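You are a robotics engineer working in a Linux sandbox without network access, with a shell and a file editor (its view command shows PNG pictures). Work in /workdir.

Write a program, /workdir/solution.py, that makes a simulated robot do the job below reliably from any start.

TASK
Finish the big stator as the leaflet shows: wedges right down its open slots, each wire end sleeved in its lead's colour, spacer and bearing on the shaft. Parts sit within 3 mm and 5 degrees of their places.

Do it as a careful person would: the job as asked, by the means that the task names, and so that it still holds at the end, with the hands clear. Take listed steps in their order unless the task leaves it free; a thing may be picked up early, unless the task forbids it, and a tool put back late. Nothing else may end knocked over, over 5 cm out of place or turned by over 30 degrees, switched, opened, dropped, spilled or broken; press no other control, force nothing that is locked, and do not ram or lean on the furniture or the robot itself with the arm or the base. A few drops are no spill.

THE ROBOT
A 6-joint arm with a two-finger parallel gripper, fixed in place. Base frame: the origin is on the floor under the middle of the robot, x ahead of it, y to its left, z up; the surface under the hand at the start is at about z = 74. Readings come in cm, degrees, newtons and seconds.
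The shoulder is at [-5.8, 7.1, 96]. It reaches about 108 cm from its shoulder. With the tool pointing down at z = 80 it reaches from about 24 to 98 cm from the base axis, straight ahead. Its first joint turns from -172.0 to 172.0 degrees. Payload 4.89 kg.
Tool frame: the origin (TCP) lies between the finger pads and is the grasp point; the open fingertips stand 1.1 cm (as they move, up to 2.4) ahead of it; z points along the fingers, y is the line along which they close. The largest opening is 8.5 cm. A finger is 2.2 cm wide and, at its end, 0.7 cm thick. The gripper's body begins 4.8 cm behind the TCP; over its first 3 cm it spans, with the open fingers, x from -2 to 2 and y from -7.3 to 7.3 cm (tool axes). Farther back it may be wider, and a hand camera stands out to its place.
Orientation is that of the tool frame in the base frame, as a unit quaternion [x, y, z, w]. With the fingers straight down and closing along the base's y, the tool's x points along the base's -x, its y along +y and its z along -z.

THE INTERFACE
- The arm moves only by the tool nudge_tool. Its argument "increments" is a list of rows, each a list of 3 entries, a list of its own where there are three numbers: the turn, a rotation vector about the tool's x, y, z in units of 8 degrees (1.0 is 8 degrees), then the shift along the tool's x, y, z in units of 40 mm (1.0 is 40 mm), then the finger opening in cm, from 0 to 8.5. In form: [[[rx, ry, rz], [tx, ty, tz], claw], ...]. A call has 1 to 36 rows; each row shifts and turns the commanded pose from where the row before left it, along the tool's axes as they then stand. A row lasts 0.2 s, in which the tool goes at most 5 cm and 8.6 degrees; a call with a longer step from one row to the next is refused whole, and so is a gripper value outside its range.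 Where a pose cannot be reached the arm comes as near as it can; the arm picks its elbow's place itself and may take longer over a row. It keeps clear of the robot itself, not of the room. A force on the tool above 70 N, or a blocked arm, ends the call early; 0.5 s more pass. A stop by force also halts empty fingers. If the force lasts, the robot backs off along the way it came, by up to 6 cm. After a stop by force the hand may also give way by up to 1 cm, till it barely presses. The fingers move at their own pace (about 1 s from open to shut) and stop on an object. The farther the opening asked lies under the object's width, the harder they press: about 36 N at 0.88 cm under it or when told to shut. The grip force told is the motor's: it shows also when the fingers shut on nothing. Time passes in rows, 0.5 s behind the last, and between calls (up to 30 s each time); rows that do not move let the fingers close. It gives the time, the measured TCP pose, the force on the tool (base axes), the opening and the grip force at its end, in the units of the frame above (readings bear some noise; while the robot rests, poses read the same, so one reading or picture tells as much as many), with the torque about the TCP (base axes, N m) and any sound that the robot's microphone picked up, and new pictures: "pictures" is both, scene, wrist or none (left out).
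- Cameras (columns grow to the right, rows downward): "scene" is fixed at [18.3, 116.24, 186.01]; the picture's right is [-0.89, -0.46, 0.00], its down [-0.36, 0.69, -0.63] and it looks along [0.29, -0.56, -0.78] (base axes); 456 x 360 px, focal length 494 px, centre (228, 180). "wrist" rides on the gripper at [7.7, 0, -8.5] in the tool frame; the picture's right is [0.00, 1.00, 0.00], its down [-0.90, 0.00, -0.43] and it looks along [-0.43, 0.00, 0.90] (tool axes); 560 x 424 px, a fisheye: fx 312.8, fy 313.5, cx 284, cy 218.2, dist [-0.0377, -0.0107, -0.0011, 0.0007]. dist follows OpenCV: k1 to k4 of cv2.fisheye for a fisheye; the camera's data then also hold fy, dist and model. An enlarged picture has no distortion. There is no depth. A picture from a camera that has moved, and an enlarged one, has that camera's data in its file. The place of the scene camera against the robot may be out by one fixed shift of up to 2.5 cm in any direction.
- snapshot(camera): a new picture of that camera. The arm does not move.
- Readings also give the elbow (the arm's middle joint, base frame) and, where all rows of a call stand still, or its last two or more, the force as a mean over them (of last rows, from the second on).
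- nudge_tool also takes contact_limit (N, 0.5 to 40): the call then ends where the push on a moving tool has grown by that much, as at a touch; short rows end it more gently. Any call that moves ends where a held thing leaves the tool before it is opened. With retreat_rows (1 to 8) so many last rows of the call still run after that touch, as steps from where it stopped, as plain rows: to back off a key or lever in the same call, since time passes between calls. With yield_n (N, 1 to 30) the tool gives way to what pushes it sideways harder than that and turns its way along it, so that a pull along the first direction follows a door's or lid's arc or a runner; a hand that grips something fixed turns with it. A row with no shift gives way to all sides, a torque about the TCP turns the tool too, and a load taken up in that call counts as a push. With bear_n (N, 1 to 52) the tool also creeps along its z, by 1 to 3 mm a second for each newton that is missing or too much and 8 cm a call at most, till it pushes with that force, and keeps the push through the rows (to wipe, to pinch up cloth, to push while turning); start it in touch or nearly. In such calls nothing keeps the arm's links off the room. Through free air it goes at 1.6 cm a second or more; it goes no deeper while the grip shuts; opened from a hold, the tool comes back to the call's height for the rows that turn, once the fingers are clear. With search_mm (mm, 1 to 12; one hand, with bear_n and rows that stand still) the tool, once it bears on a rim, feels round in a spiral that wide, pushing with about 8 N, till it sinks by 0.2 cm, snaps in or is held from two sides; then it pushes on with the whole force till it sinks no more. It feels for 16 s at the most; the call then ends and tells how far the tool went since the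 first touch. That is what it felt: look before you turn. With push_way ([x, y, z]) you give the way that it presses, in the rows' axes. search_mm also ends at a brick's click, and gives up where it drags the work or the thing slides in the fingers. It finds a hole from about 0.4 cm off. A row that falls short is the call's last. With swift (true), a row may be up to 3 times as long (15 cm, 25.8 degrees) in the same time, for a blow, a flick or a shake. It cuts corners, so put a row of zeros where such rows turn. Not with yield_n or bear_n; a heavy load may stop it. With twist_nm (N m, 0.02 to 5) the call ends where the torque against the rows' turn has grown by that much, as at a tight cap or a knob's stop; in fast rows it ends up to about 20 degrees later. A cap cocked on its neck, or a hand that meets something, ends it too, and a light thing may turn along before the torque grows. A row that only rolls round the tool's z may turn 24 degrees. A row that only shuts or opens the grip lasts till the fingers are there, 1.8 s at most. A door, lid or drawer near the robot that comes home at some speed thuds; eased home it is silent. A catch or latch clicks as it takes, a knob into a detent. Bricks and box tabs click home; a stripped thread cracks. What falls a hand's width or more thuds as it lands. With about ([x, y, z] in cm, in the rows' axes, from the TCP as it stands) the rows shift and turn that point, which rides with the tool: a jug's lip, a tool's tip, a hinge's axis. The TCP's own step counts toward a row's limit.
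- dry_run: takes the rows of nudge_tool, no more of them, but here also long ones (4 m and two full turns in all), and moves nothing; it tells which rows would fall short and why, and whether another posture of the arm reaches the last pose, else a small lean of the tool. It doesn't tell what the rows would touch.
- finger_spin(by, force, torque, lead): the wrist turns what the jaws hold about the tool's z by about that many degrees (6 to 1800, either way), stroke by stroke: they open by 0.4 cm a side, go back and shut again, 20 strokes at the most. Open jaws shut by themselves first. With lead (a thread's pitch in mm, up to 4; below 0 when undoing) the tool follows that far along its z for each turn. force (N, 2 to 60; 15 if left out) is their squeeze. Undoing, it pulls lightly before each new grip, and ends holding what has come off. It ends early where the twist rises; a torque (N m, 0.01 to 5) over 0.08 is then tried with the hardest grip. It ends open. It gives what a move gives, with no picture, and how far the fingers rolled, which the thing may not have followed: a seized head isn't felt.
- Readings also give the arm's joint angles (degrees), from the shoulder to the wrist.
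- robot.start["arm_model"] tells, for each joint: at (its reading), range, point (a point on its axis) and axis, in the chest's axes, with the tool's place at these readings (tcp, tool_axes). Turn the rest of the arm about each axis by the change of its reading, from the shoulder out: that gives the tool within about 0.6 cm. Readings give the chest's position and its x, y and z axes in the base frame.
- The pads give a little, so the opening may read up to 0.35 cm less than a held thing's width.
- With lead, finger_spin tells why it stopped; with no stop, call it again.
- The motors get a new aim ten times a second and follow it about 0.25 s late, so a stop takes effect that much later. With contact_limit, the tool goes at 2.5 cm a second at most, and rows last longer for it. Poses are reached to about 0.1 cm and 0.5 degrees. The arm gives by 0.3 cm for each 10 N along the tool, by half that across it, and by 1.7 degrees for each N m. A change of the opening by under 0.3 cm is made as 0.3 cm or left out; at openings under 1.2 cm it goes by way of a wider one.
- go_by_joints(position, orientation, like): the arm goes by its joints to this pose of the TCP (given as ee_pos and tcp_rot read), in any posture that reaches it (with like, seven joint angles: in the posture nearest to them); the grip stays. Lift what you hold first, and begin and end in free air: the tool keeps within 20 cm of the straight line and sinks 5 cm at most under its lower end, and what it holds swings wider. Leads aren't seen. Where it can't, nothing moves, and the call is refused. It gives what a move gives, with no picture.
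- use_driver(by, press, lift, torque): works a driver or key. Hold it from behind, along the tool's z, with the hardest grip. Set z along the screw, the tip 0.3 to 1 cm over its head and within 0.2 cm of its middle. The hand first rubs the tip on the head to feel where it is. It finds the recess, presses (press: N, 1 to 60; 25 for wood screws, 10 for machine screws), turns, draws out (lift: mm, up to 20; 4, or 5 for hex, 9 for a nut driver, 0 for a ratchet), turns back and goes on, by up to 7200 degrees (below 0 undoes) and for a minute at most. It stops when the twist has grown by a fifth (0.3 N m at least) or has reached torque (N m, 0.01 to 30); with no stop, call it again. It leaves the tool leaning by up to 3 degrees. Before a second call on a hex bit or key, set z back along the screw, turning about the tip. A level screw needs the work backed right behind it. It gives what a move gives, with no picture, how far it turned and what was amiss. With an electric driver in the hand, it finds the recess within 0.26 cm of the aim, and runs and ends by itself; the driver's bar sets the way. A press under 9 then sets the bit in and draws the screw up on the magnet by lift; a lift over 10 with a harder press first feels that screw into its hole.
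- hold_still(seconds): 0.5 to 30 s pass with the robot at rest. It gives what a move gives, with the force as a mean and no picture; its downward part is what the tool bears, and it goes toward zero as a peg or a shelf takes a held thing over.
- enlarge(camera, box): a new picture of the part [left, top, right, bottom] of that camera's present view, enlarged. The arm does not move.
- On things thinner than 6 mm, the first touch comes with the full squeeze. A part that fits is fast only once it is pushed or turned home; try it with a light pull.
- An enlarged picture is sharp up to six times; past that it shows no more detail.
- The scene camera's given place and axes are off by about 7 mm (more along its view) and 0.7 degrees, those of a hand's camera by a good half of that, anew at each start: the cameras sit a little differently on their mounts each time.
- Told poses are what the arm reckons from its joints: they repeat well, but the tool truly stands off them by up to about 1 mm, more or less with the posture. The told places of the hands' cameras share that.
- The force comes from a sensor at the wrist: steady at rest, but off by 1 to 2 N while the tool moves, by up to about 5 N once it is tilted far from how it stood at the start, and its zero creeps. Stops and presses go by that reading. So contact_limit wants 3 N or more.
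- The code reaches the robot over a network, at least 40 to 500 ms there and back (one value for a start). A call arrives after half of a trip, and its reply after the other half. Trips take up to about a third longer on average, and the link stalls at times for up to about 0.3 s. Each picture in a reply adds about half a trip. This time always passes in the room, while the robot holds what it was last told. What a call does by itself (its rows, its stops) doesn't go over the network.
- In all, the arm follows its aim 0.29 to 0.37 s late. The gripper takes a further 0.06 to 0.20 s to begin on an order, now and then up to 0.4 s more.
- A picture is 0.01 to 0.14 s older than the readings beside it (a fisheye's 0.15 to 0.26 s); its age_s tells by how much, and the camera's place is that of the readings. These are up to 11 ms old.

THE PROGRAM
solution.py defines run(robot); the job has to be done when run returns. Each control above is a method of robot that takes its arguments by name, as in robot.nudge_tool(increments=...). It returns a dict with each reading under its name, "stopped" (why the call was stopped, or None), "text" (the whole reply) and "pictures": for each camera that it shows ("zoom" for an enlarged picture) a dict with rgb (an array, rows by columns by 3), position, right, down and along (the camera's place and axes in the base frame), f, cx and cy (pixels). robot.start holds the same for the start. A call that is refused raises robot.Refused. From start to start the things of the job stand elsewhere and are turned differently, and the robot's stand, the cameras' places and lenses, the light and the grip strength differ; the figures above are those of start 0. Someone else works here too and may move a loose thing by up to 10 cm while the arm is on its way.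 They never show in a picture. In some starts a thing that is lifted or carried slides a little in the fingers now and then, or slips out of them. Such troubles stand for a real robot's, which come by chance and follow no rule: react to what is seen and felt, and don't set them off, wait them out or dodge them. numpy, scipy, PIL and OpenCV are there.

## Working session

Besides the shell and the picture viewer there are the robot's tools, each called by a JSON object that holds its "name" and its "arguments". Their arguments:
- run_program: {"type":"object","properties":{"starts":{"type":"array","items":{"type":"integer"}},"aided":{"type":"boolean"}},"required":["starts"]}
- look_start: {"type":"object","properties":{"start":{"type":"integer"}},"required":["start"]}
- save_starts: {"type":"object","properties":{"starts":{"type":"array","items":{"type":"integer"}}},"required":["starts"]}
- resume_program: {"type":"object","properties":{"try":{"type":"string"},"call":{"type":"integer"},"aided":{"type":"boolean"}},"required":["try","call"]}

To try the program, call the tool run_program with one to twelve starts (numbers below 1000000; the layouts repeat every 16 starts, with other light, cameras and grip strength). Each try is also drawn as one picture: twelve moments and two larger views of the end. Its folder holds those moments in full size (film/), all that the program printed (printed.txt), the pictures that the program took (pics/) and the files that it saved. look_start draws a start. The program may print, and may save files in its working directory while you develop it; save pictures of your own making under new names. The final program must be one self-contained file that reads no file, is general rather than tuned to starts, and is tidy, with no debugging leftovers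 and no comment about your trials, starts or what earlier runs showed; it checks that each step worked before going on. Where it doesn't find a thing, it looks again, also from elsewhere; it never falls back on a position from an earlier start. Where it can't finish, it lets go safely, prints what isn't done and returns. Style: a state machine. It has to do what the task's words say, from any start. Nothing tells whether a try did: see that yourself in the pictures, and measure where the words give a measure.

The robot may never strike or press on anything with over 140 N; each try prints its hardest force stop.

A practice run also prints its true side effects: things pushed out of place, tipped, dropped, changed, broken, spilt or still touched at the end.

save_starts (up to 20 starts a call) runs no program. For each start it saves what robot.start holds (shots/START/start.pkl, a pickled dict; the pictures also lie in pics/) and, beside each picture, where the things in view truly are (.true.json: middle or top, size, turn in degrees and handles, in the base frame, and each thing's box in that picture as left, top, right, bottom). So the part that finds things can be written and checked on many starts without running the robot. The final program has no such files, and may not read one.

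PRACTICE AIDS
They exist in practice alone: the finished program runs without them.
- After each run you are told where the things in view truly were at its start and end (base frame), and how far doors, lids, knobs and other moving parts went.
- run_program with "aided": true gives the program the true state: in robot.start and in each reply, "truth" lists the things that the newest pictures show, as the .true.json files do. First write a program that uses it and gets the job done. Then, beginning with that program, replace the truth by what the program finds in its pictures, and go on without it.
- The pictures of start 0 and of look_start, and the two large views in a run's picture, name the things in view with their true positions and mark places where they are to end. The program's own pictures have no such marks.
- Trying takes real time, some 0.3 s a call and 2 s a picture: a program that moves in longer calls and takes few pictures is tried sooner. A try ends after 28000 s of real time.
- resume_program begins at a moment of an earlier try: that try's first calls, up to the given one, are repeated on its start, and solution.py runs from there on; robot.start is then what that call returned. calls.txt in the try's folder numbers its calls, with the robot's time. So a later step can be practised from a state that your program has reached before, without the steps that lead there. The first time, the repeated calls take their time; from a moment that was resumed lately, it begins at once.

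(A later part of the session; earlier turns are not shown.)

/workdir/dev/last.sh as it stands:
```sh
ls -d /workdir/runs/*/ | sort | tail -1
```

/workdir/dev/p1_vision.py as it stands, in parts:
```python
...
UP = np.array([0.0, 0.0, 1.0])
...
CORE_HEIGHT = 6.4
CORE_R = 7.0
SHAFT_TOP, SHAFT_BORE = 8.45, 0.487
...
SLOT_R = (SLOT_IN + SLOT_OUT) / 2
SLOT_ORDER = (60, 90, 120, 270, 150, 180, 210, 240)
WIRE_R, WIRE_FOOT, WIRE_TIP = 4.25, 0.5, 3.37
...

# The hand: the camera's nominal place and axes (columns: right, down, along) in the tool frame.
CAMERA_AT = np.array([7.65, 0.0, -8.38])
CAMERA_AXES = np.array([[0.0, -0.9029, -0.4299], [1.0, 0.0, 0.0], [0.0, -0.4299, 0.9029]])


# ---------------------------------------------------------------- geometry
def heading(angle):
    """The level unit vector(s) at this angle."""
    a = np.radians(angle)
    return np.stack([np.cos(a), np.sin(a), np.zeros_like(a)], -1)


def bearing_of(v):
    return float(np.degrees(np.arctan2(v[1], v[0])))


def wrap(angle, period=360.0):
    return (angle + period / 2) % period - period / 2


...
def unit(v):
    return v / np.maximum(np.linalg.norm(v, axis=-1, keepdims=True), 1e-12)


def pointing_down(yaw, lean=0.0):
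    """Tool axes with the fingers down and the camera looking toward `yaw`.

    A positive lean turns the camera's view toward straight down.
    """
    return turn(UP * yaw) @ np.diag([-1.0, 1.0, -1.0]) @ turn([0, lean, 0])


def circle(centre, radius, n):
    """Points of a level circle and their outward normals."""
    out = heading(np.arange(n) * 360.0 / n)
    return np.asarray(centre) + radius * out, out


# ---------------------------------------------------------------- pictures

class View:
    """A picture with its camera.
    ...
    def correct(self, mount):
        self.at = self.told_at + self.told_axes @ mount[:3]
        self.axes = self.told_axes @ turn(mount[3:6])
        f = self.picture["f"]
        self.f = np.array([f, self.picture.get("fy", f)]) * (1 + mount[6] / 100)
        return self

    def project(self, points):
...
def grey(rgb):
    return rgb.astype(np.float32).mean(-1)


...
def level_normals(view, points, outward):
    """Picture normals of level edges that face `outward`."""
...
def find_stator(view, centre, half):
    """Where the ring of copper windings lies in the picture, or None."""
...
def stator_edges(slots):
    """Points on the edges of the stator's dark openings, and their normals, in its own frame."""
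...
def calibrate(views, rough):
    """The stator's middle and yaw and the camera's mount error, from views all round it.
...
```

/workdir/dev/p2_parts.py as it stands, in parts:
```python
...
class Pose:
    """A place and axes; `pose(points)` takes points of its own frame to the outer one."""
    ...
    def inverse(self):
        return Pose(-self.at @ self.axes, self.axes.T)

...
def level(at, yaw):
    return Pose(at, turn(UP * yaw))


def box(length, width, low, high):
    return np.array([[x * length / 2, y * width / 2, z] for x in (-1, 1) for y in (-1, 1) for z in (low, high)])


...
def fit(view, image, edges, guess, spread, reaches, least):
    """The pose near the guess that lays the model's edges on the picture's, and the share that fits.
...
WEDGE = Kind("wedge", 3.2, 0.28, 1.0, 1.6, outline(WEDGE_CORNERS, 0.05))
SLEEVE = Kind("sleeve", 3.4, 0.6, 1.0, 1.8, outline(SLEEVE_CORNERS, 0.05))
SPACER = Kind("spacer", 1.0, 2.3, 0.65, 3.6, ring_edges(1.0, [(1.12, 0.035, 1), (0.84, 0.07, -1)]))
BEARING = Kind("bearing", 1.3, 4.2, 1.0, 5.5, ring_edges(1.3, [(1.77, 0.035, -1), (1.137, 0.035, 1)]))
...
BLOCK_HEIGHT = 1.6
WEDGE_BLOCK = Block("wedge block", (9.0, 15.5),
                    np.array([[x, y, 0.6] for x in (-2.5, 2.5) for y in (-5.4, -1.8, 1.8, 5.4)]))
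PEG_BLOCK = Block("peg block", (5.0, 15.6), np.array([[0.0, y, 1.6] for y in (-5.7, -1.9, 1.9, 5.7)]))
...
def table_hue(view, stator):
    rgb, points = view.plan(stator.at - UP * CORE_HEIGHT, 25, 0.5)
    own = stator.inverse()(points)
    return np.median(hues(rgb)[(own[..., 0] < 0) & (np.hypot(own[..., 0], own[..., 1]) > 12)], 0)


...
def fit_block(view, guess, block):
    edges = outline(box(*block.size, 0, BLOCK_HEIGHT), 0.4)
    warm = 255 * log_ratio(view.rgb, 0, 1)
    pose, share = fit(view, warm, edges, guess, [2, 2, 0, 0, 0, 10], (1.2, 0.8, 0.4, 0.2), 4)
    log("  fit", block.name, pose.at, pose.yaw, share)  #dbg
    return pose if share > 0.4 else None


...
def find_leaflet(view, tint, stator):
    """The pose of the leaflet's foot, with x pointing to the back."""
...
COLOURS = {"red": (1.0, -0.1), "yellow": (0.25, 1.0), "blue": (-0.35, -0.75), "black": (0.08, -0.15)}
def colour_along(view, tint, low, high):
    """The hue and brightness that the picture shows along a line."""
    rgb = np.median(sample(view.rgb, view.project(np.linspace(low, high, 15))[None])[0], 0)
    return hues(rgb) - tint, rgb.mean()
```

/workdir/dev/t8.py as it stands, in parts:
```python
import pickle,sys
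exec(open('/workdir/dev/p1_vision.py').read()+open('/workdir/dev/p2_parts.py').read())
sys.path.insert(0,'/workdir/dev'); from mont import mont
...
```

```bash
cd /workdir; python3 - <<'E'
s=open('/workdir/dev/p1_vision.py').read()
s=s.replace('''# The hand: the camera's nominal place and axes (columns: right, down, along) in the tool frame.
CAMERA_AT = np.array([7.65, 0.0, -8.38])
CAMERA_AXES = np.array([[0.0, -0.9029, -0.4299], [1.0, 0.0, 0.0], [0.0, -0.4299, 0.9029]])

''','')
open('/workdir/dev/p1_vision.py','w').write(s)
E
cat > dev/p3_hand.py <<'E'


# ---------------------------------------------------------------- the hand

def finger_reach(opening):
    """How far the fingertips stand ahead of the TCP."""
    return 2.38 - 5.7 + np.sqrt(5.7 ** 2 - (opening / 2 - 0.62) ** 2)


def hand_hull(opening):
    """Points on the outside of the fingers, the body and the camera, in the tool frame."""
    behind = np.array([0.0, 0.8, 1.6, 2.5, 4.0, 5.5, 7.2, 10.0, 13.0, 17.0, 22.0])
    wide = np.maximum(opening / 2 + np.interp(behind, [0, 1.6, 2.5, 7.2], [0.7, 0.9, 2.0, 3.1]),
                      np.interp(behind, [2.5, 7.2, 10, 17], [0, 6.0, 7.3, 5.5]))
    deep = np.interp(behind, [1.6, 7.2, 10, 13], [1.1, 2.0, 3.8, 5.0])
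    points = [[i * x, j * y, finger_reach(opening) - b] for b, x, y in zip(behind, deep, wide)
              for i in (-1, 0, 1) for j in (-1, -0.5, 0.5, 1)]
    return np.array(points + [[x, y, -7.0] for x in (4.0, 6.0, 8.5, 11.0) for y in (-2.5, 0, 2.5)])


class Hand:
    """Moves the tool in the base frame and takes calibrated pictures."""

    STIFFNESS = 22.0  # N per cm along the tool

    def __init__(self, robot):
        self.robot = robot
        self.reply = robot.start
        self.opening = 8.5
        self.mount = np.zeros(7)
        self.lens = robot.start["pictures"]["wrist"]
        told = View(self.lens)
        self.camera = self.pose.inverse() @ Pose(told.at, told.axes)

    @property
    def at(self):
        return np.array(self.reply["ee_pos"], float)

    @property
    def axes(self):
        return Rotation.from_quat(self.reply["tcp_rot"]).as_matrix()

    @property
    def pose(self):
        return Pose(self.at, self.axes)

    @property
    def yaw(self):
        return bearing_of(np.cross(self.axes[:, 1], UP))

    @property
    def lean(self):
        z = self.axes[:, 2]
        return float(np.degrees(np.arctan2(-z @ heading(self.yaw), -z[2])))

    @property
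    def width(self):
        return self.reply["gripper_width"]

    @property
    def push(self):
        """The downward force, with the sensor's zero still in it."""
        return self.reply["force"][2]

    def send(self, rows, **options):
        """Runs the rows; tells whether they ran to their end."""
        for i in range(0, len(rows), 36):
            self.reply = self.robot.nudge_tool(increments=rows[i:i + 36], **options)
            moved(self, options)  #dbg
            if self.reply["stopped"]:
                return False
        return True

    def row(self, rotvec=(0, 0, 0), shift=(0, 0, 0)):
        return [[float(a) / 8 for a in rotvec], [float(s) / 4 for s in shift], float(self.opening)]

    def travel(self, *stops, pace=3.5, **options):
        """Goes in straight lines through the stops, each (place, yaw, lean).

        The yaw turns the way that keeps the camera on the robot's side of the wrist.
        """
        at, axes, lean = self.at, self.axes, self.lean
        yaw = bearing_of(at) + wrap(self.yaw - bearing_of(at))
        rows = []
        for place, to_yaw, to_lean in stops:
            to_yaw = bearing_of(place) + wrap(to_yaw - bearing_of(place))
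            swing = np.hypot(to_yaw - yaw, to_lean - lean)
            n = int(max(np.linalg.norm(place - at) / pace, swing / 7.0)) + 1
            for k in range(1, n + 1):
                then = pointing_down(yaw + (to_yaw - yaw) * k / n, lean + (to_lean - lean) * k / n)
                rotvec = Rotation.from_matrix(axes.T @ then).as_rotvec(degrees=True)
                rows.append(self.row(rotvec, axes.T @ (place - at) / n))
                axes = then
            at, yaw, lean = place, to_yaw, to_lean
        return self.send(rows + [self.row()], **options)

    def shift(self, *legs, pace=0.5, rest=1, **options):
        """Shifts the tool by one leg after the other (base axes), `pace` cm a row."""
        rows = []
        for leg in legs:
            n = int(np.linalg.norm(leg) / pace - 1e-6) + 1
            rows += [self.row(shift=self.axes.T @ leg / n)] * n
        return self.send(rows + [self.row()] * rest, **options)

    def settle(self, goal, within=0.03):
        """Brings the TCP exactly to the goal.

        The joints stick on small steps, so each correction rides on the same small loop.
        """
        aside = 0.4 * heading(bearing_of(goal) + 90)
        for _ in range(6):
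            self.shift(0.6 * UP + aside, goal - self.at - aside, -0.6 * UP, pace=0.4, rest=2)
            error = goal - self.at
            if np.hypot(*error[:2]) < within and abs(error[2]) < 2 * within:
                break
        log("  settle", _ + 1, error)  #dbg

    def grip(self, opening):
        self.opening = opening
        self.send([self.row()])

    def viewpoint(self, target, distance, yaw, lean):
        """The stop from which the camera looks straight at the target."""
        axes = pointing_down(yaw, lean)
        return target - axes @ self.camera(UP * distance), yaw, lean

    def look(self):
        return shown(View(self.robot.snapshot(camera="wrist")["pictures"]["wrist"], self.mount), self)  #dbg
        return View(self.robot.snapshot(camera="wrist")["pictures"]["wrist"], self.mount)

    def zoom(self, points, margin=8):
        """An enlarged picture that holds these points."""
        camera = self.pose @ self.camera
        now = dict(self.lens, position=camera.at, **dict(zip(("right", "down", "along"), camera.axes.T)))
        pixels = View(now, self.mount).project(np.reshape(points, (-1, 3)))
        size = np.array(self.lens["rgb"].shape[1::-1])
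        half = min(max(np.ptp(pixels, axis=0).max() / 2 + margin, 47), size.min() / 2)
        middle = np.clip((pixels.min(0) + pixels.max(0)) / 2, half, size - half)
        frame = [int(v) for v in (*(middle - half), *(middle + half))]
        return shown(View(self.robot.enlarge(camera="wrist", box=frame)["pictures"]["zoom"], self.mount), self)  #dbg
        return View(self.robot.enlarge(camera="wrist", box=frame)["pictures"]["zoom"], self.mount)
E
cat > dev/dbg.py <<'E'


# ---- development only
import pickle, sys as _sys
np.set_printoptions(precision=2, suppress=True, linewidth=220)
_LOG = []; _N = [0]; _CTX = {}
def _f(a):
    if isinstance(a, (float, np.floating)): return '%.2f' % a
    if isinstance(a, Pose): return '%s/%s' % (a.at, Rotation.from_matrix(a.axes).as_rotvec(degrees=True).round(1))
    if isinstance(a, list): return str(np.array(a))
    return str(a)
def log(*a):
    with open('log.txt', 'a') as f: f.write(' '.join(_f(x) for x in a) + '\n')
def moved(h, options):
    r = h.reply
    extra = [l for l in r['text'].split('\n') if l and l.split(':')[0] not in ('time_s','ee_pos','tcp_rot','force','mean force','wrist_torque','gripper_width','finger_force','joint angles','elbow','chest position','chest axes',"joints allow a turn about the tool's z of")]
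    log('     .', '%.0f' % r['time_s'], np.array(r['ee_pos']), 'y%.1f l%.1f' % (h.yaw, h.lean), 'F', np.array(r['force']), 'w', r['gripper_width'], options or '', ' | '.join(extra)[:170])
def shown(v, h):
    _N[0] += 1; name = 'v%03d' % _N[0]
    who = _sys._getframe(2).f_code.co_name
    ok, jpg = cv2.imencode('.png', v.rgb[:, :, ::-1])
    pic = {k: x for k, x in v.picture.items() if k != 'rgb'}
    pickle.dump(dict(pic=pic, png=jpg, mount=h.mount, who=who, last={k: x for k, x in h.reply.items() if k not in ('pictures', 'arm_model')}, ctx=dict(_CTX)), open(name + '.pkl', 'wb'))
    log('     #', name, who)
    return v
def note(**k):
    for key, x in k.items(): _CTX[key] = (x.at, x.axes) if isinstance(x, Pose) else x
E
cat > dev/build.sh <<'E'
#!/bin/sh
# build.sh [final|extra.py]
cd /workdir/dev
if [ "$1" = final ]; then cat p1_vision.py p2_parts.py p3_hand.py p4_job.py | grep -v '#dbg' > ../solution.py
else cat p1_vision.py p2_parts.py p3_hand.py p4_job.py dbg.py $1 > ../solution.py; fi
python3 -c "import ast;ast.parse(open('/workdir/solution.py').read())"
E
cat > dev/p4_job.py <<'E'


# ---------------------------------------------------------------- the job

class Retry(Exception):
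    """A step didn't work; the task starts over."""


@dataclass
class Task:
    name: str
    kind: Kind
    angle: float = 0.0
    colour: str = ""
    tries: int = 0
    done: bool = False


class Job:
    """The state machine. Each state is a method that returns the next one."""

    def __init__(self, robot):
        self.robot, self.hand = robot, Hand(robot)
        self.stator = self.tint = self.leaflet = None
        self.places = {}
        self.tasks, self.task = [], None
        self.part = self.held = None

    def run(self):
        state = self.survey
        while state:
            log("STATE", state.__name__, self.task and self.task.name)  #dbg
            note(task=self.task and self.task.name, state=state.__name__, tint=self.tint, stator=self.stator, held=self.held, part=self.part)  #dbg
            try:
                state = state()
            except Retry as trouble:
                print(f"{self.task.name}: {trouble}")
                log("RETRY", trouble)  #dbg
                state = self.recover

    # ---- moving about

    @property
    def table(self):
        return self.stator.at[2] - CORE_HEIGHT

    @property
    def cruise(self):
        """The TCP's height at which a held part clears the shaft."""
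        return self.stator.at[2] + SHAFT_TOP + 6.5

    def go(self, place, yaw, lean=0.0):
        """Up, across and down to the place."""
        hand = self.hand
        high = max(self.cruise, place[2])
        stops = [(np.r_[hand.at[:2], max(high, hand.at[2])], hand.yaw, hand.lean),
                 (np.r_[place[:2], high], yaw, lean), (place, yaw, lean)]
        return hand.travel(*stops)

    def look_at(self, place, yaw=None):
        yaw = bearing_of(place) if yaw is None else yaw
        lean = -np.interp(np.hypot(*place[:2]), [88, 100], [0, 15])
        self.go(*self.hand.viewpoint(np.r_[place[:2], self.table], 34, yaw, lean))
        return self.hand.look()

    def clearance(self, points, but=None):
        """The least distance from the points to the things on the table."""
        def from_body(side, top):
            return np.maximum(side, top).min()

        own = self.stator.inverse()(points)
        r = np.hypot(own[:, 0], own[:, 1])
        gaps = [from_body(r - radius, own[:, 2] - top) for radius, top in
                ((10.5, 0.8 - CORE_HEIGHT), (CORE_R + 0.5, 1.6), (4.7, 4.0), (0.8, SHAFT_TOP))]
        if self.leaflet:
            x, y, z = self.leaflet.inverse()(points).T
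            gaps.append(from_body(abs(y) - 24, 0.45 * z - 0.89 * x))
        for thing, pose in self.places.items():
            x, y, z = pose.inverse()(points).T
            if thing is but:
                continue
            if isinstance(thing, Block):
                for inset, top in ((0.0, BLOCK_HEIGHT), (1.6, 5.0)):
                    side = np.maximum(abs(x) - thing.size[0] / 2, abs(y) - thing.size[1] / 2)
                    gaps.append(from_body(side + inset, z - top))
            else:
                gaps.append(from_body(np.hypot(x, y) - thing.width / 2, z - thing.height))
        return min(gaps)

    # ---- finding things

    def spot(self, view, thing, centre, half):
        find = find_block if isinstance(thing, Block) else find_ring
        return find(view, self.tint, np.r_[centre[:2], self.table], half, thing)

    def locate(self, thing):
        """Looks where the thing was last seen, then all over the table."""
        lookouts = [self.stator([x, y, 0]) for x in (2, -18) for y in (-22, 22, -40, 40, 0)]
        for lookout in [None] * (thing in self.places) + lookouts:
            if lookout is not None:
                pose = self.spot(self.look_at(lookout), thing, lookout, 26)
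                if not pose:
                    continue
                self.places[thing] = pose
            for swing in (0, 40):
                last = self.places[thing].at
                view = self.look_at(last, bearing_of(last) + swing)
                pose = self.spot(view, thing, last, 22)
                if pose and isinstance(thing, Block):
                    pose = fit_block(view, pose, thing)
                if pose:
                    self.places[thing] = pose
                    return pose
        raise Retry(f"can't find the {thing.name}")

    def see_stator(self, near):
        """The stator as the camera sees it from here, which takes out the arm's own error."""
        slots = [t.angle for t in self.tasks if t.kind is WEDGE and not t.done]
        own, outward = stator_edges(slots)
        close = np.linalg.norm((self.stator(own) - near)[:, :2], axis=1) < 7
        own, outward = own[close], outward[close]
        view = self.hand.zoom(self.stator(own))

        def edges(view, pose):
            return own, level_normals(view, pose(own), outward @ pose.axes.T)[1]

        pose, share = fit(view, grey(view.rgb), edges, self.stator, [0.1, 0.1, 0.03, 0, 0, 0], (0.15, 0.08, 0.05), 4)
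        log("  stator", pose.at - self.stator.at, share, len(own))  #dbg
        return pose if share * len(own) > 20 else self.stator

    # ---- states

    def survey(self):
        hand = self.hand
        rough = find_stator(View(self.robot.start["pictures"]["scene"]), np.array([45, 0, 81.0]), 90)
        azimuth = bearing_of(rough)
        hand.travel(hand.viewpoint(rough, 40, azimuth, 8))
        overview = hand.look()
        rough = find_stator(overview, rough, 15) - UP * 0.55
        views = []
        for yaw, lean, distance in ((0, 10, 28), (-80, 0, 26), (0, -20, 28), (80, 0, 26)):
            hand.travel(hand.viewpoint(rough + UP, distance, azimuth + yaw, lean))
            views.append(hand.zoom(np.vstack([circle(rough, 7.3, 12)[0], rough + UP * 9])))
        self.stator, hand.mount = calibrate(views, rough)
        overview.correct(hand.mount)
        self.tint = table_hue(overview, self.stator)
        self.leaflet = find_leaflet(overview, self.tint, self.stator)
        for thing in (WEDGE_BLOCK, PEG_BLOCK, SPACER, BEARING):
            pose = self.spot(overview, thing, self.stator.at, 45)
            if pose:
                self.places[thing] = pose
        self.tasks = [Task(f"wedge at {a} degrees", WEDGE, a) for a in SLOT_ORDER]
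        self.tasks += [Task("spacer", SPACER), Task("bearing", BEARING)]
        self.tasks += [Task(f"{c} sleeve", SLEEVE, a, c) for c, a in (("blue", 155), ("red", 105), ("black", 255), ("yellow", 205))]
        return self.choose

    def choose(self):
        self.task = next((t for t in self.tasks if not t.done and t.tries < 3), None)
        if self.task is None:
            return self.park
        self.task.tries += 1
        return self.find

    def find(self):
        kind = self.task.kind
        if kind in (SPACER, BEARING):
            self.part = self.locate(kind)
            return self.pick
        block = WEDGE_BLOCK if kind is WEDGE else PEG_BLOCK
        pose = self.locate(block)
        view = self.hand.zoom(pose(box(*block.size, 0, 5)))
        pose = fit_block(view, pose, block) or pose
        scores = []
        for stand in block.stands:
            at = pose(stand)
            hue, light = colour_along(view, self.tint, at + UP * (kind.height - 1.4), at + UP * (kind.height - 0.3))
            wood = colour_along(view, self.tint, pose([stand[0], stand[1] + 1.2, 1.6]), pose([stand[0], stand[1] - 1.2, 1.6]))
            log("  stand", stand, hue, light, *wood)  #dbg
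            scores.append(wood[0][0] - hue[0] if kind is WEDGE else -np.linalg.norm(hue - COLOURS[self.task.colour]))
        self.part = Pose(pose(block.stands[np.argmax(scores)]), pose.axes)
        return self.pick

    def pick(self):
        hand, kind, part = self.hand, self.task.kind, self.part
        grasp = UP * (kind.height - kind.held + finger_reach(kind.width))
        azimuth = bearing_of(part.at)
        lean = -np.interp(np.hypot(*part.at[:2]), [88, 100], [0, 15])
        if kind in (WEDGE, SLEEVE):
            yaws = part.yaw + np.arange(0, 360, 180)
            yaw = min(yaws, key=lambda y: abs(wrap(y - azimuth)))
        else:
            def merit(yaw):
                gap = self.clearance(Pose(part.at + grasp, pointing_down(yaw, lean))(hand_hull(kind.opening)), kind)
                return min(gap, 2.0) - 0.005 * abs(yaw - azimuth)
            yaw = max(azimuth + np.arange(-110, 111, 10), key=merit)
            log("  yaw", yaw, merit(yaw))  #dbg
        grasp = UP * (kind.height - kind.held) - pointing_down(yaw, lean)[:, 2] * finger_reach(kind.width)
        hand.opening = kind.opening
        self.go(part.at + grasp + UP * (kind.held + 1.5), yaw, lean)
        part = level(part.at, yaw)
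        view = hand.zoom(part(box(kind.width + 0.6, kind.width + 0.6, 0, kind.height)))
        image = grey(view.rgb) if kind in (SPACER, BEARING) else view.rgb
        part, share = fit(view, image, kind.edges, part, [0.3, 0.3, 0.03, 0, 0, 0], (0.3, 0.2, 0.1, 0.05), 3)
        log("  part", part.at, part.at - self.part.at, share)  #dbg
        hand.settle(part.at + grasp + UP * (kind.held + 0.4), 0.04)
        if not hand.shift(-UP * (kind.held + 0.4), pace=0.3, contact_limit=5):
            raise Retry("the fingers met something")
        hand.grip(0)
        if abs(hand.width - kind.width) > 0.2:
            raise Retry("it isn't in the fingers")
        self.held = hand.pose.inverse() @ part
        self.held.at[1] = 0
        hand.shift(UP * 3.0, pace=0.3)
        self.see_held()
        self.places.pop(kind, None)
        return self.carry

    def see_held(self):
        hand, kind = self.hand, self.task.kind
        guess = hand.pose @ self.held
        view = hand.zoom(guess(box(kind.width + 0.6, kind.width + 0.6, 0, kind.height)))
        image = grey(view.rgb) if kind in (SPACER, BEARING) else view.rgb
        spread = [0.1, 0.1, 0.02, 0, 0, 0] if kind in (WEDGE, SLEEVE) else [0.1, 0.1, 0.05, 0.5, 0.5, 0]
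        pose, share = fit(view, image, kind.edges, guess, spread, (0.15, 0.1, 0.05), 3)
        log("  held", guess.inverse() @ pose, share, hand.width)  #dbg
        self.held = hand.pose.inverse() @ pose

    def target(self, stator):
        """The mouth at which the part goes in, how deep it goes, and the tool's yaw there."""
        task = self.task
        azimuth = bearing_of(stator.at)
        if task.kind is WEDGE:
            yaw = min((stator.yaw + task.angle + s for s in (-90, 90)), key=lambda y: abs(wrap(y - azimuth)))
            return stator(SLOT_R * heading(task.angle)), 2.15, yaw
        if task.kind is SLEEVE:
            yaw = stator.yaw + task.angle + 180
            return stator(WIRE_R * heading(task.angle) + UP * WIRE_TIP), WIRE_TIP - WIRE_FOOT, yaw
        return stator(UP * SHAFT_TOP), SHAFT_TOP - (1.25 if task.kind is SPACER else 2.25), stator.yaw

    def carry(self):
        hand = self.hand
        mouth, depth, yaw = self.target(self.stator)
        up = self.held.axes[:, 2]
        lean = np.degrees(np.arctan2(up[0], -up[2]))
        offset = pointing_down(yaw, lean) @ self.held.at
        self.go(mouth + UP * 2.0 - offset, yaw, lean)
        if abs(hand.width - self.task.kind.width) > 0.2:
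            raise Retry("it slipped out")
        return self.insert

    def insert(self):
        hand, kind = self.hand, self.task.kind
        mouth, depth, _ = self.target(self.see_stator(hand.at))
        self.see_held()
        offset = hand.axes @ self.held.at
        hand.settle(mouth + UP * 0.3 - offset)

        def sunk():
            return mouth[2] - hand.pose(self.held.at)[2]

        zero = hand.push
        goal = 0.7 if kind is WEDGE else depth
        hand.shift(-UP * 0.8, pace=0.1, contact_limit=5)
        log("  entered", sunk(), hand.push - zero)  #dbg
        for _ in range(30):
            if sunk() > goal - 0.05 or hand.push - zero > (20 if sunk() > 0.15 else 8):
                break
            step = goal - sunk() if hand.push - zero < 1.5 and not hand.reply["stopped"] else 0.2
            hand.shift(-UP * step, pace=0.2, rest=3, contact_limit=6)
            log("  sunk", sunk(), hand.push - zero)  #dbg
        if sunk() < 0.3:
            raise Retry("it doesn't go in")
        if hand.push - zero > 2:
            hand.shift(UP * (hand.push - zero) / hand.STIFFNESS, rest=3)
        hand.grip(kind.width + 1.0)
        hand.shift(UP * (kind.held + 0.5))
        self.mouth = mouth
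        return self.seat if kind is WEDGE else self.verify

    def seat(self):
        hand = self.hand
        hand.grip(0)
        top = self.mouth + UP * 1.05
        aside = 0.4 * unit((top - self.stator.at) * [1, 1, 0])
        hand.settle(np.r_[(top + aside)[:2], hand.at[2]], 0.06)
        hand.send([hand.row()] * 15, bear_n=25)
        log("  seated", hand.at[2] - finger_reach(0) - top[2], hand.push)  #dbg
        hand.shift(UP * 3)
        return self.verify

    def verify(self):
        self.hand.shift(UP * 2, pace=1)
        self.hand.zoom([self.mouth, self.mouth - UP * 3])
        self.task.done = True
        return self.choose

    def recover(self):
        self.hand.look()
        return None

    def park(self):
        self.look_at(self.stator.at)
        self.hand.zoom(circle(self.stator.at, 7.5, 12)[0])
        return None


def run(robot):
    Job(robot).run()
E
sh dev/build.sh
```

```text
(no output)
```

{"name": "run_program", "arguments": {"starts": [0]}}

```text
start 0: the program ran to its end; ended at 262 s after 132 calls; force stops 1, the hardest at 70 N; side effects: fs wedge5 is still touched; picture: runs/014_start0/film.png
truly, at the start (base frame, cm): red sleeve middle [60.9, 31.6, 77.3], turned -90.0 degrees; yellow sleeve middle [60.9, 35.4, 77.3], turned -90.0 degrees; brass spacer middle [77.8, 39.5, 74.5], turned 85.0 degrees; sealed bearing middle [69.8, 28.7, 74.6], turned 85.0 degrees
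truly, at the end (base frame, cm): slot wedge middle [67.8, 52.2, 79.9], turned -120.0 degrees; slot wedge middle [53.9, 69.5, 76.2], turned -93.0 degrees; slot wedge middle [53.7, 65.9, 76.2], turned -93.0 degrees; slot wedge middle [64.5, 53.1, 80.0], turned -90.0 degrees; slot wedge middle [59.1, 72.8, 76.2], turned -93.0 degrees; slot wedge middle [64.6, 39.9, 82.1], turned -90.0 degrees; slot wedge middle [61.2, 52.2, 81.1], turned -60.0 degrees; red sleeve middle [60.9, 31.6, 77.3], turned -90.0 degrees; blue sleeve middle [61.0, 24.0, 77.3], turned -90.0 degrees; yellow sleeve middle [60.9, 35.4, 77.3], turned -90.0 degrees; black sleeve middle [61.0, 27.8, 77.3], turned -90.0 degrees; brass spacer middle [77.8, 39.5, 74.5], turned 85.0 degrees; sealed bearing middle [69.8, 28.7, 74.6], turned 85.0 degrees; big unfinished stator middle [64.5, 46.5, 82.1], turned -90.0 degrees; sleeve peg block middle [61.0, 29.7, 75.5], turned -90.0 degrees; stator leaflet middle [91.6, 38.7, 87.3], turned -90.0 degrees
wedge at 270 degrees: it doesn't go in
```

```bash
cd /workdir; R=$(sh dev/last.sh); grep -v '#' $R/log.txt | cut -c1-210 | sed -n '8,175p'
```

```text
  find wedge block 0.91
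  find peg block 0.96
  find spacer 0.97 [77.54 39.39 75.04]
  find bearing 0.40 [69.74 28.71 75.34]
STATE choose None
STATE find wedge at 60 degrees
     . 24 [51.74 61.54 96.36] y49.8 l-0.1 F [-0.7 -0.3 -0.3] w 8.52  
  find wedge block 0.99
  fit wedge block [56.37 67.41 74.04] 176.57 0.99
  fit wedge block [56.33 67.42 74.04] 176.62 0.88
  stand [-2.5 -5.4  0.6] [0.25 0.25] 128.45 [0.34 0.27] 169.13
  stand [-2.5 -1.8  0.6] [0.26 0.24] 128.03 [0.32 0.3 ] 180.05
  stand [-2.5  1.8  0.6] [0.25 0.23] 132.83 [0.31 0.28] 179.74
  stand [-2.5  5.4  0.6] [0.21 0.19] 149.37 [0.32 0.29] 176.30
  stand [ 2.5 -5.4  0.6] [0.26 0.24] 120.47 [0.31 0.3 ] 141.29
  stand [ 2.5 -1.8  0.6] [0.26 0.23] 123.34 [0.28 0.28] 148.78
  stand [2.5 1.8 0.6] [0.25 0.22] 123.58 [0.29 0.21] 156.84
  stand [2.5 5.4 0.6] [0.2  0.19] 148.24 [0.31 0.21] 161.04
STATE pick wedge at 60 degrees
     . 28 [58.48 61.85 81.75] y-3.1 l0.1 F [-0.3  0.5 -0.4] w 1.60  
  part [58.51 61.95 74.67] [0.   0.07 0.03] 0.79
     . 32 [58.5  61.95 80.59] y-3.1 l0.1 F [-0.4  0.4 -0.1] w 1.60  
  settle 1 [0.01 0.   0.04]
     . 34 [58.53 61.93 79.18] y-3.1 l0.1 F [-0.5  0.2  0.8] w 1.60 {'contact_limit': 5} 
     . 36 [58.53 61.94 79.19] y-3.1 l0.1 F [-0.1  0.   0.7] w 0.28  
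     . 39 [58.52 61.95 82.23] y-3.1 l0.1 F [-0.4 -0.4 -0.7] w 0.28  
  held [-0.02  0.03  0.06]/[0. 0. 0.] 0.41 0.28
STATE carry wedge at 60 degrees
     . 43 [67.88 52.09 86.88] y-30.1 l0.2 F [-0.1  0.   0.1] w 0.28  
STATE insert wedge at 60 degrees
  stator [-0.01 -0.03  0.06] 0.99 123
  held [-0.03 -0.01  0.02]/[0. 0. 0.] 0.43 0.28
     . 47 [67.9  52.11 85.22] y-30.1 l0.2 F [-0.8  0.3  0. ] w 0.28  
     . 50 [67.93 52.19 85.25] y-30.1 l0.2 F [-0.5  0.3  0. ] w 0.28  
     . 52 [67.97 52.1  85.23] y-30.1 l0.2 F [-0.7  0.8 -0.5] w 0.28  
     . 55 [67.95 52.15 85.21] y-30.1 l0.2 F [-0.3 -0.1 -0.2] w 0.28  
  settle 4 [-0.01 -0.02  0.02]
     . 57 [67.91 52.16 84.98] y-30.1 l0.2 F [-0.7 -0.4  0.8] w 0.28 {'contact_limit': 5} stopped in row 7: the force on the tool changed by as much as was asked; the commanded pose now lies on the row's line, a
  entered -0.05 1.00
     . 59 [67.91 52.17 84.97] y-30.1 l0.2 F [-1.5 -0.8  3.6] w 0.28 {'contact_limit': 6} 
  sunk -0.04 3.80
     . 61 [67.89 52.18 84.94] y-30.1 l0.2 F [-2.7 -1.2  6.7] w 0.28 {'contact_limit': 6} 
  sunk -0.01 6.90
     . 63 [67.92 52.2  84.66] y-30.1 l0.2 F [-1.9 -0.5  5.3] w 0.28 {'contact_limit': 6} 
  sunk 0.27 5.50
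     . 64 [67.91 52.19 84.51] y-30.1 l0.2 F [-2.4 -1.1  6.9] w 0.28 {'contact_limit': 6} 
  sunk 0.42 7.10
     . 66 [67.92 52.17 84.49] y-30.1 l0.3 F [-4.1  0.2  9.4] w 0.28 {'contact_limit': 6} 
  sunk 0.44 9.60
     . 68 [67.91 52.2  84.29] y-30.1 l0.2 F [-2.4 -1.1  9. ] w 0.28 {'contact_limit': 6} 
  sunk 0.64 9.20
     . 70 [67.92 52.2  84.13] y-30.1 l0.3 F [-3.9  0.3 10.6] w 0.28 {'contact_limit': 6} 
  sunk 0.80 10.80
     . 72 [67.91 52.2  84.13] y-30.1 l0.2 F [-0.3  0.4  2.4] w 0.28  
     . 73 [67.93 52.19 84.03] y-30.1 l0.2 F [-0.4  0.3  0.6] w 1.28  
     . 75 [67.93 52.09 85.59] y-30.1 l0.2 F [-0.2  0.2 -0.8] w 1.28  
STATE seat wedge at 60 degrees
     . 77 [67.93 52.09 85.59] y-30.1 l0.2 F [-0.1  0.1 -0.8] w 0.00  
     . 79 [68.07 52.56 85.59] y-30.1 l0.2 F [-0.9 -0.1 -0.1] w 0.00  
  settle 1 [ 0.01 -0.03  0.  ]
     . 83 [68.21 52.84 83.35] y-30.1 l0.1 F [-0.9  0.4  3.4] w 0.60 {'bear_n': 25} stops so far: 1, the hardest at 70 N | stopped in row 13: the force on the tool passed its limit at 70 N (the readings are from
  seated -0.54 3.40
     . 85 [68.2  52.78 86.31] y-30.1 l0.1 F [-0.7 -0.2 -1. ] w 0.00  stops so far: 1, the hardest at 70 N
STATE verify wedge at 60 degrees
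     . 87 [68.17 52.78 88.3 ] y-30.1 l0.1 F [-0.3 -0.1 -1.1] w 0.00  stops so far: 1, the hardest at 70 N
STATE choose wedge at 60 degrees
STATE find wedge at 90 degrees
     . 92 [51.89 62.01 96.39] y50.1 l0.0 F [-0.1 -0.1 -0.4] w 0.00  stops so far: 1, the hardest at 70 N
  find wedge block 0.85
  fit wedge block [56.39 67.43 74.04] -3.32 0.85
  fit wedge block [56.35 67.44 74.04] -3.38 0.73
  stand [-2.5 -5.4  0.6] [0.2  0.18] 162.05 [0.31 0.24] 171.71
  stand [-2.5 -1.8  0.6] [0.24 0.22] 136.92 [0.31 0.23] 167.83
  stand [-2.5  1.8  0.6] [0.26 0.23] 132.98 [0.32 0.25] 159.13
  stand [-2.5  5.4  0.6] [0.26 0.23] 130.70 [0.32 0.31] 150.34
  stand [ 2.5 -5.4  0.6] [0.28 0.28] 205.09 [0.3  0.27] 203.89
  stand [ 2.5 -1.8  0.6] [0.24 0.23] 148.08 [0.31 0.27] 195.11
  stand [2.5 1.8 0.6] [0.26 0.24] 132.59 [0.33 0.29] 191.85
  stand [2.5 5.4 0.6] [ 0.08 -0.05] 89.34 [ 0.08 -0.05] 89.31
STATE pick wedge at 90 degrees
     . 97 [53.53 62.23 81.62] y-3.0 l0.1 F [-0.3  0.2  0.3] w 1.60  stops so far: 1, the hardest at 70 N
  part [53.42 62.26 74.84] [-0.12  0.07  0.21] 0.79
     . 100 [53.43 62.24 80.83] y-3.0 l0.1 F [-0.3  0.2  0.2] w 1.60  stops so far: 1, the hardest at 70 N
  settle 1 [-0.01  0.02 -0.03]
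     . 102 [53.42 62.24 79.43] y-3.0 l0.1 F [0.5 0.3 0. ] w 1.60 {'contact_limit': 5} stops so far: 1, the hardest at 70 N
     . 104 [53.42 62.24 79.44] y-3.0 l0.1 F [ 0.3 -0.1 -0.3] w 0.28  stops so far: 1, the hardest at 70 N
     . 107 [53.42 62.26 82.45] y-3.0 l0.1 F [-0.7  0.4 -0.4] w 0.28  stops so far: 1, the hardest at 70 N
  held [-0.04  0.01 -0.07]/[0. 0. 0.] 0.42 0.28
STATE carry wedge at 90 degrees
     . 111 [64.55 53.   87.09] y-0.6 l0.1 F [ 0.  -0.1  0.4] w 0.28  stops so far: 1, the hardest at 70 N
STATE insert wedge at 90 degrees
  stator [-0.02 -0.07  0.06] 0.99 119
  held [ 0.03 -0.02  0.01]/[0. 0. 0.] 0.44 0.28
     . 116 [64.57 53.02 85.4 ] y-0.6 l0.1 F [ 0.3 -0.7  0.2] w 0.28  stops so far: 1, the hardest at 70 N
  settle 1 [-0.01 -0.    0.05]
     . 118 [64.52 53.05 85.23] y-0.6 l0.1 F [-1.   0.1  0.5] w 0.28 {'contact_limit': 5} stops so far: 1, the hardest at 70 N | stopped in row 6: the force on the tool changed by as much as was asked; the comma
  entered -0.08 0.30
     . 119 [64.51 53.05 85.23] y-0.6 l0.1 F [-1.5 -0.5  4. ] w 0.28 {'contact_limit': 6} stops so far: 1, the hardest at 70 N
  sunk -0.08 3.80
     . 121 [64.51 53.02 85.22] y-0.6 l0.2 F [-3.   0.4  7.3] w 0.28 {'contact_limit': 6} stops so far: 1, the hardest at 70 N
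  sunk -0.07 7.10
     . 123 [64.5  53.04 84.9 ] y-0.6 l0.1 F [-1.3  0.5  5.4] w 0.28 {'contact_limit': 6} stops so far: 1, the hardest at 70 N
  sunk 0.25 5.20
     . 125 [64.48 53.06 84.77] y-0.6 l0.1 F [-1.6  0.   7.7] w 0.28 {'contact_limit': 6} stops so far: 1, the hardest at 70 N
  sunk 0.38 7.50
     . 127 [64.48 53.04 84.77] y-0.6 l0.1 F [-2.9  1.  10. ] w 0.28 {'contact_limit': 6} stops so far: 1, the hardest at 70 N
  sunk 0.38 9.80
     . 129 [64.49 53.04 84.6 ] y-0.6 l0.1 F [-3.2  0.1 11.2] w 0.28 {'contact_limit': 6} stops so far: 1, the hardest at 70 N
  sunk 0.55 11.00
     . 130 [64.51 53.06 84.44] y-0.6 l0.0 F [-2.8 -0.5 12.9] w 0.28 {'contact_limit': 6} stops so far: 1, the hardest at 70 N
  sunk 0.71 12.70
     . 132 [64.52 53.03 84.43] y-0.6 l0.2 F [-1.7  1.8  2.6] w 0.28  stops so far: 1, the hardest at 70 N
     . 134 [64.54 52.98 84.4 ] y-0.0 l0.2 F [-0.5 -0.2 -0.3] w 1.28  stops so far: 1, the hardest at 70 N
     . 136 [64.53 52.99 85.88] y-0.0 l0.2 F [-0.1  0.6 -0.4] w 1.28  stops so far: 1, the hardest at 70 N
STATE seat wedge at 90 degrees
     . 138 [64.53 52.99 85.88] y-0.0 l0.2 F [-0.3  0.7 -0.7] w 0.00  stops so far: 1, the hardest at 70 N
     . 140 [64.54 53.46 85.89] y-0.0 l0.2 F [ 0.4 -0.2  0.2] w 0.00  stops so far: 1, the hardest at 70 N
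  settle 1 [ 0.01 -0.03 -0.01]
     . 144 [64.52 53.49 83.79] y-0.0 l0.1 F [-5.9 -0.5 16.6] w 0.00 {'bear_n': 25} stops so far: 1, the hardest at 70 N
  seated -0.10 16.60
     . 146 [64.57 53.47 85.88] y-0.0 l0.2 F [-0.7 -0.7 -0.5] w 0.00  stops so far: 1, the hardest at 70 N
STATE verify wedge at 90 degrees
     . 148 [64.53 53.47 87.84] y-0.0 l0.2 F [-0.3  0.1 -0.4] w 0.00  stops so far: 1, the hardest at 70 N
STATE choose wedge at 90 degrees
STATE find wedge at 120 degrees
     . 152 [51.94 62.16 96.34] y49.7 l-0.1 F [-0.3  0.4 -0.2] w 0.00  stops so far: 1, the hardest at 70 N
  find wedge block 0.87
  fit wedge block [56.37 67.44 74.04] -3.33 0.85
  fit wedge block [56.33 67.46 74.04] -3.38 0.75
  stand [-2.5 -5.4  0.6] [0.33 0.24] 186.46 [0.33 0.23] 187.88
  stand [-2.5 -1.8  0.6] [0.24 0.22] 141.71 [0.28 0.24] 170.83
  stand [-2.5  1.8  0.6] [0.25 0.23] 134.51 [0.3  0.29] 160.47
  stand [-2.5  5.4  0.6] [0.25 0.24] 133.51 [0.31 0.29] 152.54
  stand [ 2.5 -5.4  0.6] [0.28 0.28] 205.81 [0.29 0.27] 204.82
  stand [ 2.5 -1.8  0.6] [0.24 0.22] 147.61 [0.32 0.27] 195.06
  stand [2.5 1.8 0.6] [0.25 0.24] 140.87 [0.33 0.3 ] 190.69
  stand [2.5 5.4 0.6] [ 0.07 -0.04] 89.86 [ 0.08 -0.04] 91.36
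STATE pick wedge at 120 degrees
     . 157 [58.71 65.55 81.61] y-3.0 l-0.0 F [-0.6  0.2 -0.5] w 1.60  stops so far: 1, the hardest at 70 N
  part [58.79 65.54 74.97] [0.07 0.03 0.33] 0.79
     . 160 [58.8  65.51 80.98] y-3.0 l-0.0 F [-0.9  0.4  0.1] w 1.60  stops so far: 1, the hardest at 70 N
  settle 1 [-0.01  0.03 -0.05]
     . 163 [58.77 65.51 79.59] y-3.0 l-0.0 F [-0.4  0.2  0.3] w 1.60 {'contact_limit': 5} stops so far: 1, the hardest at 70 N
     . 165 [58.77 65.51 79.6 ] y-3.0 l-0.0 F [-0.3  0.5  0.1] w 0.28  stops so far: 1, the hardest at 70 N
     . 168 [58.78 65.52 82.6 ] y-3.0 l-0.0 F [-0.6 -0.4 -0.5] w 0.28  stops so far: 1, the hardest at 70 N
  held [-0.13  0.04 -0.  ]/[0. 0. 0.] 0.61 0.28
STATE carry wedge at 120 degrees
     . 172 [61.37 52.14 87.01] y29.8 l-0.1 F [-0.9  0.4  0.2] w 0.28  stops so far: 1, the hardest at 70 N
STATE insert wedge at 120 degrees
  stator [ 0.01 -0.06  0.03] 0.96 121
  held [-0.06 -0.04 -0.14]/[0. 0. 0.] 0.72 0.28
     . 176 [61.37 52.22 85.57] y29.8 l-0.1 F [-0.7 -0.5  0.1] w 0.28  stops so far: 1, the hardest at 70 N
     . 178 [61.44 52.24 85.56] y29.8 l-0.1 F [-0.2  0.7  0.2] w 0.28  stops so far: 1, the hardest at 70 N
     . 181 [61.38 52.16 85.56] y29.8 l-0.1 F [-0.6  0.1 -0.2] w 0.28  stops so far: 1, the hardest at 70 N
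     . 184 [61.46 52.24 85.54] y29.8 l-0.1 F [-0.6 -0.3 -0.2] w 0.28  stops so far: 1, the hardest at 70 N
     . 186 [61.42 52.19 85.56] y29.8 l-0.1 F [-0.3 -0.1  0.4] w 0.28  stops so far: 1, the hardest at 70 N
  settle 5 [ 0.01  0.01 -0.01]
     . 188 [61.33 52.17 85.4 ] y29.8 l-0.1 F [-0.9  0.1  0.3] w 0.28 {'contact_limit': 5} stops so far: 1, the hardest at 70 N | stopped in row 6: the force on the tool changed by as much as was asked; the comm
  entered -0.15 -0.10
     . 190 [61.34 52.18 85.4 ] y29.8 l0.1 F [-2.9 -1.2  4.5] w 0.28 {'contact_limit': 6} stops so far: 1, the hardest at 70 N
  sunk -0.15 4.10
     . 192 [61.34 52.2  85.37] y29.7 l-0.1 F [-2.5 -0.9  7.4] w 0.28 {'contact_limit': 6} stops so far: 1, the hardest at 70 N
  sunk -0.12 7.00
     . 194 [61.34 52.2  85.06] y29.8 l-0.1 F [-1.4 -0.8  5.7] w 0.28 {'contact_limit': 6} stops so far: 1, the hardest at 70 N
  sunk 0.19 5.30
     . 196 [61.37 52.21 84.94] y29.8 l-0.1 F [-1.7 -1.5  7.9] w 0.28 {'contact_limit': 6} stops so far: 1, the hardest at 70 N
  sunk 0.31 7.50
     . 197 [61.38 52.21 84.9 ] y29.8 l-0.1 F [-1.8 -1.2 10. ] w 0.28 {'contact_limit': 6} stops so far: 1, the hardest at 70 N
```

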